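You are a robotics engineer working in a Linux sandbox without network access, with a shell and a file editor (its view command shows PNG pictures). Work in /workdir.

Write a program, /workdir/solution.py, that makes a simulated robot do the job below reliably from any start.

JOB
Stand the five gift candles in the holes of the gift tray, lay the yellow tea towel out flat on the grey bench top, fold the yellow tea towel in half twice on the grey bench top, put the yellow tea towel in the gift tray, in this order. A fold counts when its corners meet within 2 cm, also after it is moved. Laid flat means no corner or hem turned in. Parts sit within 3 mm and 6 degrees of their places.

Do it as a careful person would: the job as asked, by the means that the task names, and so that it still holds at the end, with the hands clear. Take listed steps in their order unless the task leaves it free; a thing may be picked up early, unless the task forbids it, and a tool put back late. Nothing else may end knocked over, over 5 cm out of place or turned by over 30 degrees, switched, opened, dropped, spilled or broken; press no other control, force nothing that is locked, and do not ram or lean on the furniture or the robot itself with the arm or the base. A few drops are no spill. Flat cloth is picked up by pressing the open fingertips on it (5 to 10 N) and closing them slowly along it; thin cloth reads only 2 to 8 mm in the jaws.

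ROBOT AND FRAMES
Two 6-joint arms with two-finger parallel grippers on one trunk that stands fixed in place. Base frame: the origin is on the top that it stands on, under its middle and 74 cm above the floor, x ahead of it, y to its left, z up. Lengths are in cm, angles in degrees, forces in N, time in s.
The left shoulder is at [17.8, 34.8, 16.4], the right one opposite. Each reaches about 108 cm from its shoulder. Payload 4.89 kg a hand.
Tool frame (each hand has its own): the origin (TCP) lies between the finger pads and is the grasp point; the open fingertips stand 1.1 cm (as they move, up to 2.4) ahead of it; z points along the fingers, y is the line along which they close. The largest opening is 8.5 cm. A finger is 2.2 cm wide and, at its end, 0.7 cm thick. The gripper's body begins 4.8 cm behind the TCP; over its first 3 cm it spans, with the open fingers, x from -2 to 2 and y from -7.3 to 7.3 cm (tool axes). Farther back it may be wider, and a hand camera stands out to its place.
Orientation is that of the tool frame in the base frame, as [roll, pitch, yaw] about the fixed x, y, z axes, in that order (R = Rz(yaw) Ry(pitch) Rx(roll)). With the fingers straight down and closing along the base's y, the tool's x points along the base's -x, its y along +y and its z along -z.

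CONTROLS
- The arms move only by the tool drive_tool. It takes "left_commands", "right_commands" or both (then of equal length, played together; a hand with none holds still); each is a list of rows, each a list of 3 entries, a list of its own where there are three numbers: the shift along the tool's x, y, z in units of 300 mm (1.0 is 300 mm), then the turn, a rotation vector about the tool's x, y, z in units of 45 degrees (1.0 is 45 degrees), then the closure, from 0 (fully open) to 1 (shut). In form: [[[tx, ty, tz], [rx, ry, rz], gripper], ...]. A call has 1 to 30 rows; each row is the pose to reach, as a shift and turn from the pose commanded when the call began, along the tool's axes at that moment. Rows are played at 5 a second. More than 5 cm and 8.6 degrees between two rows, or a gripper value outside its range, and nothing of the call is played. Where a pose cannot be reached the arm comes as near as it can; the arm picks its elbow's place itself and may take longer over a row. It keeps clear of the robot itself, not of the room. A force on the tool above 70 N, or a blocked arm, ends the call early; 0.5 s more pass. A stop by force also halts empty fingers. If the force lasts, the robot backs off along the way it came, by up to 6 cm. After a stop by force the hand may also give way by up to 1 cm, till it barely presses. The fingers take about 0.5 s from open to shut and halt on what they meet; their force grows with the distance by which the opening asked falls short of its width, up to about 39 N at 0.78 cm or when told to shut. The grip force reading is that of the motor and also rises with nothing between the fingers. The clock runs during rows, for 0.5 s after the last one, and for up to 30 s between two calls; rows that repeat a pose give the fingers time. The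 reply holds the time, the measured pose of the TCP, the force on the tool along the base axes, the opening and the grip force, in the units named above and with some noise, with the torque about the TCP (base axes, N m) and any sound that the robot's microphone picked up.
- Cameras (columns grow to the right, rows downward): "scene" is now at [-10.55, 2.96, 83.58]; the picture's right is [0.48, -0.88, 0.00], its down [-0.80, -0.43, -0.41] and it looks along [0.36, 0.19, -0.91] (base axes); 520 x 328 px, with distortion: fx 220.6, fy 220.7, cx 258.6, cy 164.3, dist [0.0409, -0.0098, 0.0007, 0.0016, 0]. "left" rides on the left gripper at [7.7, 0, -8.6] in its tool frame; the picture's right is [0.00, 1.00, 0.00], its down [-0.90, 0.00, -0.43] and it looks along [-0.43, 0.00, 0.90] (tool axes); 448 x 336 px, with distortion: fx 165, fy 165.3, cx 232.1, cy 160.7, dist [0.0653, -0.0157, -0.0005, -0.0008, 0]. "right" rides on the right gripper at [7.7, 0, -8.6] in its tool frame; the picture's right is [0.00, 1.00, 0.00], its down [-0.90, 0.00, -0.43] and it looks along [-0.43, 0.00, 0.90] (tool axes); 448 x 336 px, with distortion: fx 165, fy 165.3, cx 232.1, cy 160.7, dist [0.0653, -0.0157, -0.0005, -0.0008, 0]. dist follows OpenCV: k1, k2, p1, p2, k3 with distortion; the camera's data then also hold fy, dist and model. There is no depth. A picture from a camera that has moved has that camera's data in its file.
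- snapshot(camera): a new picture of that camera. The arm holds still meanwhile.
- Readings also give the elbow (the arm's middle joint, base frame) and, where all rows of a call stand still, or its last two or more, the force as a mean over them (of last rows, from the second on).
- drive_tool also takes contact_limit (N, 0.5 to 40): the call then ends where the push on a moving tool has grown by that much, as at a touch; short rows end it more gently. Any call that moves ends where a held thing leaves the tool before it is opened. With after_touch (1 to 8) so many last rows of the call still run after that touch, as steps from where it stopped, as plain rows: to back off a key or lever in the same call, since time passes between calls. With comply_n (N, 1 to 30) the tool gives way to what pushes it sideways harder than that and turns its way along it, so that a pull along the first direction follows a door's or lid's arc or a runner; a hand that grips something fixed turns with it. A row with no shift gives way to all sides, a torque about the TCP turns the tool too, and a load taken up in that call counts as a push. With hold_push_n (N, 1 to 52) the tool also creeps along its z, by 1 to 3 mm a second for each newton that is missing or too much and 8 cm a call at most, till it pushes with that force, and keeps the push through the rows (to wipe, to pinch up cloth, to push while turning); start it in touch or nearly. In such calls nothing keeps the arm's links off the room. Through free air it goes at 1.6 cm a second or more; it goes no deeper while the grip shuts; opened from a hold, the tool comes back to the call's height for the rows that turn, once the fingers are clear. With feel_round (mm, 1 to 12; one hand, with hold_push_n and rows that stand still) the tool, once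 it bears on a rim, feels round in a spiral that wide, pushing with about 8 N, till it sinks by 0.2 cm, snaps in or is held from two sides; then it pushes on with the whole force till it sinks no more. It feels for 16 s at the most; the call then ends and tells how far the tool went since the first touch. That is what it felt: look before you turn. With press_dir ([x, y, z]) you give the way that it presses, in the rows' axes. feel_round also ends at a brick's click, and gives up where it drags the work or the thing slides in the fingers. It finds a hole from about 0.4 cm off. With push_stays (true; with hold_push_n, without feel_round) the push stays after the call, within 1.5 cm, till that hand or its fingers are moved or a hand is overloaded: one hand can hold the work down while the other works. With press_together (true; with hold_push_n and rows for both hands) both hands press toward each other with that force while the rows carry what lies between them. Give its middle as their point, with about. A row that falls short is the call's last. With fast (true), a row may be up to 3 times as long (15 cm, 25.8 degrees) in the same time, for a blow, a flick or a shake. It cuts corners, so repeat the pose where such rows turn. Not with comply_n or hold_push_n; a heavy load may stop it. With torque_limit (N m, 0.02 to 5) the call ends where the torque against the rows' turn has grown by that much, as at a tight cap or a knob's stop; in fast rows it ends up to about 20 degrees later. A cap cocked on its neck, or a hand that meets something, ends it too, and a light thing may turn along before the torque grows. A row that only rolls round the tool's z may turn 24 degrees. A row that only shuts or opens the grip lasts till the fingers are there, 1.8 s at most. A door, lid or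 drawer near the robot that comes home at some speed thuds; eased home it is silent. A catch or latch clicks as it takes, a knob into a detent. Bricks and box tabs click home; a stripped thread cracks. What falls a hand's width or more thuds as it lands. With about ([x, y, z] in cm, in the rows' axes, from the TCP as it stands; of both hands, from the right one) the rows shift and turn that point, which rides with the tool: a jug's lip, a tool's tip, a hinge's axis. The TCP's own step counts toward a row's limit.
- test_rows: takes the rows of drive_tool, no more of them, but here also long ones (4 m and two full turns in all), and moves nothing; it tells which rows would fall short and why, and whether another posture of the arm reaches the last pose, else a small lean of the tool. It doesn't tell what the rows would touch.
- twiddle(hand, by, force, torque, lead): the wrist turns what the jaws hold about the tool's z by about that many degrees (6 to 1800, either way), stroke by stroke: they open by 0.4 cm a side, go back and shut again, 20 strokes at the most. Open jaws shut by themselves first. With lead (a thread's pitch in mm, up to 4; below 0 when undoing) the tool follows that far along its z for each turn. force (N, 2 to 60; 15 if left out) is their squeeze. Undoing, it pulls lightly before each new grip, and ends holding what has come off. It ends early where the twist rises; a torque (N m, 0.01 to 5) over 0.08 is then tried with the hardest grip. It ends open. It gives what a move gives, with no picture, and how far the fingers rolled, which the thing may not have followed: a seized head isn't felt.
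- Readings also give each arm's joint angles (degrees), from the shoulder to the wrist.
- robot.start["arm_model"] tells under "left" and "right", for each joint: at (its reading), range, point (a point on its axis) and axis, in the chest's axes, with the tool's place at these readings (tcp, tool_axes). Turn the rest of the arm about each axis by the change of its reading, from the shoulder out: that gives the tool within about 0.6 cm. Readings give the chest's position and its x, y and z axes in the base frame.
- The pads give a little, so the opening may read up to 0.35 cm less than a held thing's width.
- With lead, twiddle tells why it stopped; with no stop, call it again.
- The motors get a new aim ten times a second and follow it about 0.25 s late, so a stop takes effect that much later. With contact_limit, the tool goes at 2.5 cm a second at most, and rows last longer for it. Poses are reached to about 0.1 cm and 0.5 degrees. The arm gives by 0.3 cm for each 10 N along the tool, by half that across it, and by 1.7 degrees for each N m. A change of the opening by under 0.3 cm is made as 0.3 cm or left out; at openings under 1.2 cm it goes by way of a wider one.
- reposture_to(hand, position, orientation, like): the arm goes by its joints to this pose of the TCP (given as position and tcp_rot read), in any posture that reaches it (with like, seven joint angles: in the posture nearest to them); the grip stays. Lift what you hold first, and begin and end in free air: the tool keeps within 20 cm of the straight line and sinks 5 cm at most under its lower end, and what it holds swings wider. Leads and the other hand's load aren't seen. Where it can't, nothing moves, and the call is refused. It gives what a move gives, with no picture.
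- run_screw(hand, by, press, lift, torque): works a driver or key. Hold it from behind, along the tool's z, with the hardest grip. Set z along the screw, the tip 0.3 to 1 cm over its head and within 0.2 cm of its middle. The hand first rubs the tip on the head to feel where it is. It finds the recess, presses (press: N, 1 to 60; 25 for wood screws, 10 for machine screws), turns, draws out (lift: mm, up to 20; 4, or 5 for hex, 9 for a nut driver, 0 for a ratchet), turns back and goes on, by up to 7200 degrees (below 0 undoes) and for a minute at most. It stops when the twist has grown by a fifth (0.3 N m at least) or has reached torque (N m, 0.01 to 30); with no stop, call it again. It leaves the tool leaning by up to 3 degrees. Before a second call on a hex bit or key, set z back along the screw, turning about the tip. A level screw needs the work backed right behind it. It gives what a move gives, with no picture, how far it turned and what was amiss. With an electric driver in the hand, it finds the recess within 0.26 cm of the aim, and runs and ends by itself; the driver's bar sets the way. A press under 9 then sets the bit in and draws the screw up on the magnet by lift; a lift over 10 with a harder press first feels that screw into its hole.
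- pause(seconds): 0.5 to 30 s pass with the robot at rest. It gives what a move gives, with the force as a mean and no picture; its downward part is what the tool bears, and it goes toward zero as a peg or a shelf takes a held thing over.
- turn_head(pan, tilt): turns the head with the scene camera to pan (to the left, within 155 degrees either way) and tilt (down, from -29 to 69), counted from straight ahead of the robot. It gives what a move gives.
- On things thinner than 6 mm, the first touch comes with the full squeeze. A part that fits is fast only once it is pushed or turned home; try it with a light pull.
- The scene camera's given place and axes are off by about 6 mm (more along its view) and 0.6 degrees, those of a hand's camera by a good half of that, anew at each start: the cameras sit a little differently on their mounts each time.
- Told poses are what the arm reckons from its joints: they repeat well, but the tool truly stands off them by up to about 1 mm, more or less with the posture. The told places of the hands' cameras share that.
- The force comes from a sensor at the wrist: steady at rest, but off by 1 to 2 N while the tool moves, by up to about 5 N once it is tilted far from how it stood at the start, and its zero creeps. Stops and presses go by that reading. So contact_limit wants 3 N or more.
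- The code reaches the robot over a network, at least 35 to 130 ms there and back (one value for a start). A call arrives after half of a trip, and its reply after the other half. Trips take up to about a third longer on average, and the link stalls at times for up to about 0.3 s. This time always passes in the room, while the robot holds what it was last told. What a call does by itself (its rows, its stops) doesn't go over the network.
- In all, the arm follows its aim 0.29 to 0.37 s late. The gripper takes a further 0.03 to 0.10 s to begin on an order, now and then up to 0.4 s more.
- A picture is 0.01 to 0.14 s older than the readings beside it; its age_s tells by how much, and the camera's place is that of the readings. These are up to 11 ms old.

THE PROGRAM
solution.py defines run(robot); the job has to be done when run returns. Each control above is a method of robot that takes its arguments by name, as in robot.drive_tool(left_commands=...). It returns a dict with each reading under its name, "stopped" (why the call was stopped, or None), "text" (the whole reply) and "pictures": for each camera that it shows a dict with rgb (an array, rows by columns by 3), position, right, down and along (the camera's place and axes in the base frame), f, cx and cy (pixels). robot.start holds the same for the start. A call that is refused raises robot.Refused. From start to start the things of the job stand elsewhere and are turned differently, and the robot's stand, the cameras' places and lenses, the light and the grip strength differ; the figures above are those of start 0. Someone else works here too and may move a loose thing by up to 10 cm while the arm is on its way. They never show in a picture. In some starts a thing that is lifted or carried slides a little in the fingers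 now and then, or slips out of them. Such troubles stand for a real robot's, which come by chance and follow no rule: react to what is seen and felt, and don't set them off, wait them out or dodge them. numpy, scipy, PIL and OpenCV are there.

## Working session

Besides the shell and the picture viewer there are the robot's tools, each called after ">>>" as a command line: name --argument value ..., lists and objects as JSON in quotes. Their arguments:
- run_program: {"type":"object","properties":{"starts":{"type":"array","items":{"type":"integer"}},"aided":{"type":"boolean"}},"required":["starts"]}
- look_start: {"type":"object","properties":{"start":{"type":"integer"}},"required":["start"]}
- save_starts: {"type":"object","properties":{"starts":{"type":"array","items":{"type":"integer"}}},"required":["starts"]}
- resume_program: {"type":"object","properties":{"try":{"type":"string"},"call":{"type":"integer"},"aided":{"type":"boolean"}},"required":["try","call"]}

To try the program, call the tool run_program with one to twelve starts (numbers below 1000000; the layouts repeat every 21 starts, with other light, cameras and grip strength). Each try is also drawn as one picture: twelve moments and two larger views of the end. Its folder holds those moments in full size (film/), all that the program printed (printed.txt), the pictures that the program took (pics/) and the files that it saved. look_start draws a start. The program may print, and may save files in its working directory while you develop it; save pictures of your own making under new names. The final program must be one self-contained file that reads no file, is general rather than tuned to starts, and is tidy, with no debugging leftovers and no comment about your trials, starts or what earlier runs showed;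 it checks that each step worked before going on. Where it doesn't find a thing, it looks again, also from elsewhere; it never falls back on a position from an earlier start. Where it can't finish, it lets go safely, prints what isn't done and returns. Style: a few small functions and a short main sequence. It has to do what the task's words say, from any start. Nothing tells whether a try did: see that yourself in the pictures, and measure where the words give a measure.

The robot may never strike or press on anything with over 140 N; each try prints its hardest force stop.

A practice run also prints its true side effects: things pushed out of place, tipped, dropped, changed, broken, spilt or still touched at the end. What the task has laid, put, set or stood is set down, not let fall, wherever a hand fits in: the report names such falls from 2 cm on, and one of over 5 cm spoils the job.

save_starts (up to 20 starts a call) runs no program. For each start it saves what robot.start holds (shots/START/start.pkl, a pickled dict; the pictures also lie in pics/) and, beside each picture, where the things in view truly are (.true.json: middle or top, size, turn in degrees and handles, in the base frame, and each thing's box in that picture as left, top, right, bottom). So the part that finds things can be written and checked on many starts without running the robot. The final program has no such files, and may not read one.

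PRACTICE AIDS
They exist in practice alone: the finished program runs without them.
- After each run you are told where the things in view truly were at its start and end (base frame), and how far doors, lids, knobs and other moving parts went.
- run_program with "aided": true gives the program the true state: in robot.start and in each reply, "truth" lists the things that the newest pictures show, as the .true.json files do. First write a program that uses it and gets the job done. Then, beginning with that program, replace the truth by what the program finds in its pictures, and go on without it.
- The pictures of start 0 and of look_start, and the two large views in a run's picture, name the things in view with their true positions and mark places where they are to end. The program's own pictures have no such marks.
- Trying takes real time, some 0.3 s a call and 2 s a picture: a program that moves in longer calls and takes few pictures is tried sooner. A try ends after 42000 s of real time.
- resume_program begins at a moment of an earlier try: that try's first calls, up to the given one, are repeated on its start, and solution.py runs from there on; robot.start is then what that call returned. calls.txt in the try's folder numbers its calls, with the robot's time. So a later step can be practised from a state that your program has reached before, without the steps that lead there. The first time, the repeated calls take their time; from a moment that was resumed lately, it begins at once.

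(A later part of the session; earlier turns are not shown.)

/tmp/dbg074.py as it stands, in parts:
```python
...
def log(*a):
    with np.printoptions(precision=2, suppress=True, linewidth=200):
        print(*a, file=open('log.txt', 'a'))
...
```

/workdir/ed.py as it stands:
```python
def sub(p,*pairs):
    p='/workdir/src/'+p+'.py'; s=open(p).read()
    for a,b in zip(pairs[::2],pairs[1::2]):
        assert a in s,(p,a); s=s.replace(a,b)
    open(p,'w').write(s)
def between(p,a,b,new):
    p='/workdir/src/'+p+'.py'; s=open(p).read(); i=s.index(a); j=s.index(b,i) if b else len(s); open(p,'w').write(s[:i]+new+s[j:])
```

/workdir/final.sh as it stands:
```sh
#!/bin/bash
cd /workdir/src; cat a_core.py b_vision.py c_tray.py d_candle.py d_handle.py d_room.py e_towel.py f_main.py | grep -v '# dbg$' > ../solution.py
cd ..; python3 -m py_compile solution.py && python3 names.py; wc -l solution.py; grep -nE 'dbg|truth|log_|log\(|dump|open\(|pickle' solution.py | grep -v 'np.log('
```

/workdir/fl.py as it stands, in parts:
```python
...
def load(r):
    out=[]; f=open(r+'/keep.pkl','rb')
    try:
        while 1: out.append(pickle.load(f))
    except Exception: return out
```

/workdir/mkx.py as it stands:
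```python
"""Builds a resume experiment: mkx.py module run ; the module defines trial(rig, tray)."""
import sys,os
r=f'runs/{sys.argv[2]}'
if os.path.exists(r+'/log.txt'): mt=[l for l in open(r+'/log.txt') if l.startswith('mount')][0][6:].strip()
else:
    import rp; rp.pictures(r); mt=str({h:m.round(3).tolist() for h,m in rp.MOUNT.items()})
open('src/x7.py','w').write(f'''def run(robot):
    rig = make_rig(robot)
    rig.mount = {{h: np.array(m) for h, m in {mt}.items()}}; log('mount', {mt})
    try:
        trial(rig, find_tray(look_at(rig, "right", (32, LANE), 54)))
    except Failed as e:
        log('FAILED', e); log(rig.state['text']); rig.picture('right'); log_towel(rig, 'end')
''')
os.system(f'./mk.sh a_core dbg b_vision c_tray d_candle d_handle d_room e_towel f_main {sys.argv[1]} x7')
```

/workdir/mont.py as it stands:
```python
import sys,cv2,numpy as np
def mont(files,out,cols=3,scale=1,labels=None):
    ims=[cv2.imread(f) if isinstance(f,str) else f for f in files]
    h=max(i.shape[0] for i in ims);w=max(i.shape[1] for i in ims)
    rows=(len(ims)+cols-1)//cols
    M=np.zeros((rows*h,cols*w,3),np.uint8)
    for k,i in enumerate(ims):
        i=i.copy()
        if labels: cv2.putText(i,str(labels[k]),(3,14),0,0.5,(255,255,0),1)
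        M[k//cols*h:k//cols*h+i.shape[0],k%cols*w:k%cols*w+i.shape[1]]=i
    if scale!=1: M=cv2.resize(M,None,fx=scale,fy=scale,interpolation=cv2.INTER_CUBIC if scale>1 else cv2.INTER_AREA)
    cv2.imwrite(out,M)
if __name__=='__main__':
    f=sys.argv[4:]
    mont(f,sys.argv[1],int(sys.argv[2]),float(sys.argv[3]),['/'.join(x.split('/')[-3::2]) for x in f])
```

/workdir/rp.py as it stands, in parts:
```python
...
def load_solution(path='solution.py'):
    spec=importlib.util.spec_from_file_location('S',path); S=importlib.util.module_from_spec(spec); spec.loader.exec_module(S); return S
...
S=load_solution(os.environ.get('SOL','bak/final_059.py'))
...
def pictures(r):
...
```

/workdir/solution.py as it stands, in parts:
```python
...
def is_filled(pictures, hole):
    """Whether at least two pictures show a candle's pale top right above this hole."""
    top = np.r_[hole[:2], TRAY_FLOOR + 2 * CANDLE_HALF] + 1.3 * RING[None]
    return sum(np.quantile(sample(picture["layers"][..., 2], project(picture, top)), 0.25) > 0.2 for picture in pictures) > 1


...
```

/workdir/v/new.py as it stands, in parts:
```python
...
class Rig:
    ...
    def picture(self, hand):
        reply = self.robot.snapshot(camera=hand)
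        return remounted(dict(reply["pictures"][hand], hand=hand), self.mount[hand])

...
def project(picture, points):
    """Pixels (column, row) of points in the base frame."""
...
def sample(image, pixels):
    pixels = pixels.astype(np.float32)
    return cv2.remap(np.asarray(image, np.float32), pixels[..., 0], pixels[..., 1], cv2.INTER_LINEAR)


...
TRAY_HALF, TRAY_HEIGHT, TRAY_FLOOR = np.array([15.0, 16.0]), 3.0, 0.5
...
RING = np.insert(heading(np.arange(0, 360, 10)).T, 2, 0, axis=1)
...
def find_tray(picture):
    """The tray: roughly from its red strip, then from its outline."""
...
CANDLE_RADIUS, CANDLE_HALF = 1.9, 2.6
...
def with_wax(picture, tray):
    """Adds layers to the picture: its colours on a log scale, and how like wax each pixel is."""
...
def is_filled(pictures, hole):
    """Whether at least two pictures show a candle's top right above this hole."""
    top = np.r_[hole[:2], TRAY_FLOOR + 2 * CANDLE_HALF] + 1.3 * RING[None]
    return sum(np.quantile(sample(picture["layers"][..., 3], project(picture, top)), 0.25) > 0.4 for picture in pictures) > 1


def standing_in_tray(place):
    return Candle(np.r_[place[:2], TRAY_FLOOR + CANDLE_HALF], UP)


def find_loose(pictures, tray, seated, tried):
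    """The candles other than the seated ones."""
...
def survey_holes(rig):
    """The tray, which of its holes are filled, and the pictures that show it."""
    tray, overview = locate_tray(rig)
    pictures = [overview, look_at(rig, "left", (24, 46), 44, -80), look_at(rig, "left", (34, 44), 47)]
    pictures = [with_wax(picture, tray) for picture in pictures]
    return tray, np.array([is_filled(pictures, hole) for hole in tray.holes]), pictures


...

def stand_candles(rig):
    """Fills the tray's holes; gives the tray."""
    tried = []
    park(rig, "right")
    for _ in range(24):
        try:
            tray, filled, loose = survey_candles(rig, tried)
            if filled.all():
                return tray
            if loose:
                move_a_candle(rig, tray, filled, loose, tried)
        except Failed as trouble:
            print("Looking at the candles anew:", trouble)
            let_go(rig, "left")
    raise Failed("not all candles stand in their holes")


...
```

```bash
cd /workdir; cat > e1.py <<'EOF'
from ed import *
sub('d_candle','''    """Whether at least two pictures show a candle's pale top right above this hole."""
    top = np.r_[hole[:2], TRAY_FLOOR + 2 * CANDLE_HALF] + 1.3 * RING[None]
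    return sum(np.quantile(sample(picture["layers"][..., 2], project(picture, top)), 0.25) > 0.2 for picture in pictures) > 1
''','''    """Whether the pictures all show a candle's pale top right above this hole, and together its round rim."""
    rings = np.r_[hole[:2], TRAY_FLOOR + 2 * CANDLE_HALF] + np.multiply.outer((1.3, 2.5), RING)
    top, around = np.stack([sample(picture["layers"][..., 2], project(picture, rings)) for picture in pictures], 1)
    rim = (np.median(top, axis=1, keepdims=True) - around).max(0)
    return np.quantile(top, 0.25, axis=1).min() > 0.25 and np.quantile(rim, 0.1) > 0.15
''')
sub('d_handle','''    return tray, np.array([is_filled(pictures, hole) for hole in tray.holes]), pictures
''','''    from_above = pictures[::2]      # in the view from the side the fingers may hide a hole
    return tray, np.array([is_filled(from_above, hole) for hole in tray.holes]), pictures
''')
EOF
PYTHONPATH=/workdir python3 e1.py; ./final.sh; cp solution.py /tmp/new.py; cat > hs4.py <<'EOF'
from rp import *
import pickle
from multiprocessing import Pool
cv2.setNumThreads(1)
O=load_solution('bak/final_082.py')
R=pickle.load(open('/tmp/hs.pkl','rb'))
def one(i):
    r,o=R[i]; out=[]
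    for n,ps in enumerate(o[:13]):
        try: tray=S.find_tray(ps[0])
        except S.Failed: continue
        P=[S.with_wax(q,tray) for q in ps]
        for k,h in enumerate(tray.holes): out.append((r,n,k,bool(O.is_filled(P,h)),bool(S.is_filled(P[::2],h))))
    return out
if __name__=='__main__':
    F=sum(Pool(2).map(one,range(len(R))),[]); print(len(F),sum(f[4] for f in F),[f for f in F if f[3]!=f[4]])
EOF
SOL=/tmp/new.py timeout 500 python3 hs4.py; cat > src/y9.py <<'EOF'
def trial(rig, tray):
    stand_candles(rig); log('DONE')
EOF
SOL=bak/final_082.py python3 mkx.py y9 082_start319; sed -i 's/for _ in range(24):/for _ in range(9):/' solution.py
```

```text
undefined set()
unused set()
1357 solution.py
2850 1617 [('runs/082_start319', 3, 0, True, False), ('runs/082_start319', 4, 0, True, False), ('runs/082_start319', 5, 0, True, False), ('runs/082_start319', 6, 0, True, False), ('runs/082_start319', 7, 0, True, False), ('runs/082_start319', 8, 0, True, False), ('runs/082_start319', 9, 0, True, False), ('runs/082_start319', 10, 0, True, False), ('runs/082_start319', 11, 0, True, False), ('runs/082_start319', 12, 0, True, False)]
```

>>> resume_program --try "082_start319" --call 100 --aided true

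```text
start 319: the program ran to its end; ended at 595 s after 169 calls; force stops 0; side effects: gs candle0 on the floor; picture: runs/083_start319/film.png
truly, at the start (base frame, cm): gift tray middle [29.8, 16.3, 1.5], turned 108.0 degrees; gift candle middle [51.3, 45.2, 3.5], turned 55.0 degrees; gift candle middle [42.9, 42.2, 3.5], turned -175.0 degrees; gift candle middle [36.4, 41.1, 3.5], turned -144.0 degrees; gift candle middle [29.9, 46.4, 3.5], turned 134.0 degrees; gift candle middle [22.0, 44.2, 3.5], turned 89.0 degrees; yellow tea towel middle [30.9, -11.1, 2.0], its own corners [[19.2, -15.7, 0.1], [25.7, -9.3, 0.1], [27.1, -4.6, 0.1], [49.3, -16.7, 0.1]], 25% lying open; grey bench top top [15.7, -10.4, 0.0], turned -90.0 degrees; gift tray top [30.7, 13.6, 0.5], turned 108.0 degrees; tealight pack middle [49.2, -46.8, 1.0], turned 93.0 degrees; birthday candle pack middle [41.4, -46.8, 0.9], turned 93.0 degrees; matchbox middle [33.8, -46.8, 0.8], turned 93.0 degrees; green t-shirt middle [15.7, 69.3, 3.6], its own corners (two of the hem, then the upper outer ends) [[23.6, 69.0, 0.3], [16.1, 67.1, 0.2], [13.8, 79.3, 0.1], [21.6, 62.2, 0.3]], the middle of its top edge [6.3, 74.6, 0.2], 18% lying open; green mailer right inner wall middle [39.5, -58.6, 0.2], turned to 0.0 degrees (shut 90.0, open 0.0); candle board middle [35.6, 43.9, 0.5], turned 89.0 degrees
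truly, at the end (base frame, cm): gift tray middle [29.2, 17.5, 1.5], turned 109.0 degrees; gift candle middle [37.2, 32.4, 3.1], turned 93.0 degrees; gift candle middle [31.3, 30.4, 3.1], turned 131.0 degrees; gift candle middle [25.5, 28.4, 3.1], turned 63.0 degrees; gift candle middle [19.7, 26.4, 3.1], turned 66.0 degrees; yellow tea towel middle [34.7, -17.5, 1.6], its own corners [[21.9, -19.5, 0.1], [29.5, -15.4, 0.1], [29.7, -12.3, 0.2], [53.9, -20.5, 0.1]], 26% lying open; grey bench top top [15.7, -10.4, 0.0], turned -90.0 degrees; gift tray top [30.2, 14.7, 0.5], turned 109.0 degrees; tealight pack middle [49.2, -46.8, 1.0], turned 93.0 degrees; birthday candle pack middle [41.4, -46.8, 0.9], turned 93.0 degrees; green mailer right inner wall middle [39.5, -58.6, 0.2], turned to 0.0 degrees (shut 90.0, open 0.0); matchbox middle [33.8, -46.8, 0.8], turned 93.0 degrees; green mailer right wall top middle [39.5, -62.1, 0.2], turned to 0.0 degrees (shut 90.0, open 0.0); green mailer right front ear middle [48.6, -66.7, 0.2], turned to -0.0 degrees (shut 90.0, open 0.0); green mailer right outer wall middle [39.5, -65.7, 0.2], turned to -0.0 degrees (shut 90.0, open 0.0); green mailer right back ear middle [30.5, -66.7, 0.2], turned to 0.0 degrees (shut 90.0, open 0.0)
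truly, parts that move: green mailer right inner wall turns from 90 (shut) to 0 (open) degrees: 0 at the start, 0 to 0 on the way, 0 at the end; green mailer right wall top turns from 90 (shut) to 0 (open) degrees: 0 at the start, 0 to 0 on the way, 0 at the end; green mailer right front ear turns from 90 (shut) to 0 (open) degrees: -0 at the start, -0 to -0 on the way, -0 at the end; green mailer right outer wall turns from 90 (shut) to 0 (open) degrees: -0 at the start, -0 to -0 on the way, -0 at the end; green mailer right back ear turns from 90 (shut) to 0 (open) degrees: 0 at the start, 0 to 0 on the way, 0 at the end; green mailer front wall turns from 90 (shut) to 0 (open) degrees: 0 at the start, 0 to 0 on the way, 0 at the end
Looking at the candles anew: stopped in row 5 (left hand): the held thing left the tool; the commanded pose is now the measured one
Looking at the candles anew: the candle is not in the fingers
Looking at the candles anew: the candle is not where it seemed to be
Looking at the candles anew: the candle is not where it seemed to be
```

```bash
cd /workdir; ./final.sh; grep -v '^   \. \|contrast' runs/083_start319/log.txt | cut -c1-220
```

```text
undefined set()
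unused set()
1357 solution.py
mount {'left': [-0.024, 0.065, 0.049, -0.402, 0.065, 0.27], 'right': [-0.072, -0.06, 0.356, 0.211, 0.04, 0.105]}
# survey 11 244.1 [29.84 16.43] 107.9 [0 1 1 0 0]
  scores [0.87 0.83 0.5  0.37]
  inspect 17 [ 0.29 -0.1  -0.26] 0:0 s0.87 [ 0.08 -0.1   0.08] 0:0 s0.75
  hold (0, 1.1) [51.2  45.1   3.46] [51.2  45.1   6.06 -0.   -0.   24.  ]
  still there 0.6
   !! stopped in row 5 (left hand): the held thing left the tool; the commanded pose is now the measured one
TROUBLE stopped in row 5 (left hand): the held thing left the tool; the commanded pose is now the measured one
   !! heard: thud
# survey 33 291.0 [29.83 16.41] 107.8 [0 1 1 0 0]
  scores [0.88]
  inspect 39 [ 0.21 -0.13 -0.37] 0:0 s0.88 [ 0.01 -0.04 -0.03] 0:0 s0.77
  hold (30, 1.5) [22.01 44.16  3.53] [22.76 44.16  6.33 30.   -0.   -0.  ]
  still there 0.82
  goal [20.42 25.47  3.1 ] [ 27.41 -12.2  -24.  ]
  held 46 [ 0.12  0.   -0.05] 0:1 s0.00
   ! stopped in row 6 (left hand): the force on the too
  above 1.71 [0.2, 0.3, -1.2]
  felt 0.08
# survey 59 344.5 [29.8  16.39] 107.6 [0 1 1 1 0]
  scores [0.98 0.45 0.36]
  inspect 65 [ -9.2  -22.43  -2.96] 90:60 s0.45 [ -8.92 -22.52  -2.92] 90:60 s0.43
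  hold (90, -1.4) [46.45  7.95  2.69] [  45.03    7.82    4.16   -3.71   11.41 -162.01]
  still there 0.26
TROUBLE the candle is not in the fingers
   ! stopped in row 2 (left hand): the force on the too
# survey 81 395.2 [29.35 17.7 ] 109.6 [0 1 1 1 0]
  scores [1.03 0.35]
  inspect 87 [-0.08 -0.01  0.5 ] 90:60 s1.03 [-0.08  0.03  0.24] 61:60 s1.05
  hold (53, 1.5) [36.37 31.83  3.55] [35.11 30.98  5.76 -6.7  -4.54 34.26]
  still there 0.55
  goal [37.18 32.69  3.1 ] [ 48.42 -21.56 -24.  ]
  held 94 [-0.11  0.    0.41] 0:1 s0.00
   ! stopped in row 7 (left hand): the force on the too
  above 1.49 [0.8, 0.6, -0.3]
  felt 1.49
   !! the left tool went since the first touch: [-0.18, -0.11, -1.69]
   !! stopped in row 12 (left hand): it sank and bears again, or is held from two sides; the commanded pose is now the measured one
  felt -0.19
# survey 108 457.1 [29.27 17.54] 109.0 [1 1 1 1 0]
  scores []
# survey 116 476.4 [29.26 17.56] 109.0 [1 1 1 1 0]
  scores [0.42]
  inspect 122 [ -1.56 -23.39  -2.41] 90:0 s0.42 [ -1.49 -24.66  -0.16] 90:0 s0.39
TROUBLE the candle is not where it seemed to be
# survey 133 510.4 [29.24 17.56] 109.0 [1 1 1 1 0]
  scores []
# survey 141 530.2 [29.28 17.53] 108.9 [1 1 1 1 0]
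  scores [0.38]
  inspect 147 [ -8.26 -22.1   -4.63] 33:0 s0.38 [ -8.71 -22.12  -3.78] 90:0 s0.39
TROUBLE the candle is not where it seemed to be
# survey 158 562.9 [29.27 17.53] 108.9 [1 1 1 1 0]
  scores [0.41]
  inspect 164 [ -8.93 -22.47  -3.46] 90:0 s0.41 [ -8.42 -22.78  -3.31] 90:0 s0.43
  hold None [46.19  9.61  2.54] None
FAILED not all candles stand in their holes
time: 595.1
left_position: [43.52, 10.84, 9.39]
left_tcp_rot: [179.8, 0.2, 155.2]
left_wrist_force: [-0.3, 0.2, -0.8]
left_torque: [-0.01, -0.03, 0.01]
left_width: 0.0
left_grip_force: 16.5
left_joint angles: [23.8, 8.8, 0.0, 120.5, 129.5, 90.2, -1.0]
left_elbow: [11.71, 38.72, 58.4]
right_position: [45.86, -51.96, 21.98]
right_tcp_rot: [179.9, -0.3, 179.7]
right_wrist_force: [-0.3, -0.1, -0.8]
right_torque: [0.02, -0.02, -0.01]
right_width: 8.53
right_grip_force: 0.0
right_joint angles: [-33.0, -11.4, 0.0, 118.9, 107.2, 90.1, -32.7]
right_elbow: [-0.71, -36.8, 58.08]
left joints allow a turn about the tool's z of: [170.0, -170.0]
chest position: [0.02, -0.01, 16.4]
chest axes: [[1.0, 0.0, 0.0], [0.0, 1.0, 0.0], [0.0, 0.0, 1.0]]
head pan, tilt: [28.5, 65.2]
# end call 169 t 595.1 real 549 [[21.9, -19.5, 0.1], [29.5, -15.4, 0.1], [29.7, -12.3, 0.2], [53.9, -20.5, 0.1]] 0.26 6.7
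```

```bash
cd /workdir; for r in runs/0{59,65,67,68,77,82}_start*; do n=$(grep -c "candles anew: stopped.*left the tool" $r/printed.txt); m=$(grep -c "candles anew: the candle is not in the fingers" $r/printed.txt); if [ $((n+m)) -gt 0 ]; then echo "$r left-tool $n not-in-fingers $m: $(grep -o 'row [0-9]*' $r/printed.txt | tr '\n' ' ')"; fi; done; cat > sl3.py <<'EOF'
from rp import *
import pickle
np.set_printoptions(precision=0,suppress=True,linewidth=220)
R=pickle.load(open('/tmp/hs.pkl','rb'))
for r,o in R:
    txt=open(r+'/printed.txt').read()
    if 'candles anew: stopped' not in txt or len(o)>13: continue
    print(r); prev=None
    for ps in o[:-2]:
        tray=S.find_tray(ps[0]); P=[S.with_wax(q,tray) for q in ps]
        filled=np.array([S.is_filled(P[::2],h) for h in tray.holes])
        L=S.find_loose(P,tray,[S.standing_in_tray(h) for h in tray.holes[filled]],[])
        if prev is not None:
            new=[c for c in L if min(np.linalg.norm(c.middle-p.middle) for p in prev)>2]; gone=[p for p in prev if not L or min(np.linalg.norm(c.middle-p.middle) for c in L)>2]
            if new: print('   call',ps[0]['call'],'from',[p.middle[:2] for p in gone],'to',[(c.middle[:2],round(c.tilt)) for c in new],flush=True)
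        prev=L or prev
EOF
SOL=/tmp/new.py timeout 570 python3 sl3.py
```

```text
runs/065_start217 left-tool 2 not-in-fingers 0: row 5 row 5 
runs/065_start219 left-tool 1 not-in-fingers 0: row 5 
runs/065_start220 left-tool 0 not-in-fingers 1: 
runs/067_start254 left-tool 2 not-in-fingers 0: row 5 row 5 
runs/067_start261 left-tool 2 not-in-fingers 0: row 5 row 18 
runs/068_start264 left-tool 0 not-in-fingers 1: 
runs/068_start268 left-tool 1 not-in-fingers 1: row 5 
runs/077_start300 left-tool 0 not-in-fingers 1: 
runs/077_start307 left-tool 1 not-in-fingers 0: row 5 
runs/082_start310 left-tool 0 not-in-fingers 1: 
runs/082_start315 left-tool 1 not-in-fingers 1: row 5 
runs/082_start319 left-tool 2 not-in-fingers 2: row 7 row 5 
runs/065_start219
   call 68 from [array([41., 39.])] to [(array([33., 39.]), 90)]
   call 158 from [array([33., 39.])] to [(array([34., 16.]), 90)]
runs/067_start254
runs/067_start261
   call 92 from [array([38., 53.])] to [(array([37., 56.]), 90)]
   call 139 from [array([28., 37.])] to [(array([36., 29.]), 90)]
runs/068_start268
   call 78 from [array([39., 48.])] to [(array([33., 13.]), 23)]
   call 194 from [array([25., 39.])] to [(array([31., 36.]), 0)]
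runs/077_start307
runs/082_start315
   call 44 from [array([48., 43.])] to [(array([47., 39.]), 90)]
   call 113 from [array([21., 40.])] to [(array([27., 40.]), 0)]
   call 186 from [array([47., 39.])] to [(array([36., 16.]), 90)]
```

```bash
cd /workdir; ./final.sh; cp solution.py bak/final_084.py; rm -rf bak/src_084; cp -r src bak/src_084; diff bak/final_082.py solution.py; grep -n "open(\|truth\|pickle\|dbg" solution.py
```

```text
undefined set()
unused set()
1357 solution.py
544,546c544,548
<     """Whether at least two pictures show a candle's pale top right above this hole."""
<     top = np.r_[hole[:2], TRAY_FLOOR + 2 * CANDLE_HALF] + 1.3 * RING[None]
<     return sum(np.quantile(sample(picture["layers"][..., 2], project(picture, top)), 0.25) > 0.2 for picture in pictures) > 1
---
>     """Whether the pictures all show a candle's pale top right above this hole, and together its round rim."""
>     rings = np.r_[hole[:2], TRAY_FLOOR + 2 * CANDLE_HALF] + np.multiply.outer((1.3, 2.5), RING)
>     top, around = np.stack([sample(picture["layers"][..., 2], project(picture, rings)) for picture in pictures], 1)
>     rim = (np.median(top, axis=1, keepdims=True) - around).max(0)
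>     return np.quantile(top, 0.25, axis=1).min() > 0.25 and np.quantile(rim, 0.1) > 0.15
663c665,666
<     return tray, np.array([is_filled(pictures, hole) for hole in tray.holes]), pictures
---
>     from_above = pictures[::2]      # in the view from the side the fingers may hide a hole
>     return tray, np.array([is_filled(from_above, hole) for hole in tray.holes]), pictures
```

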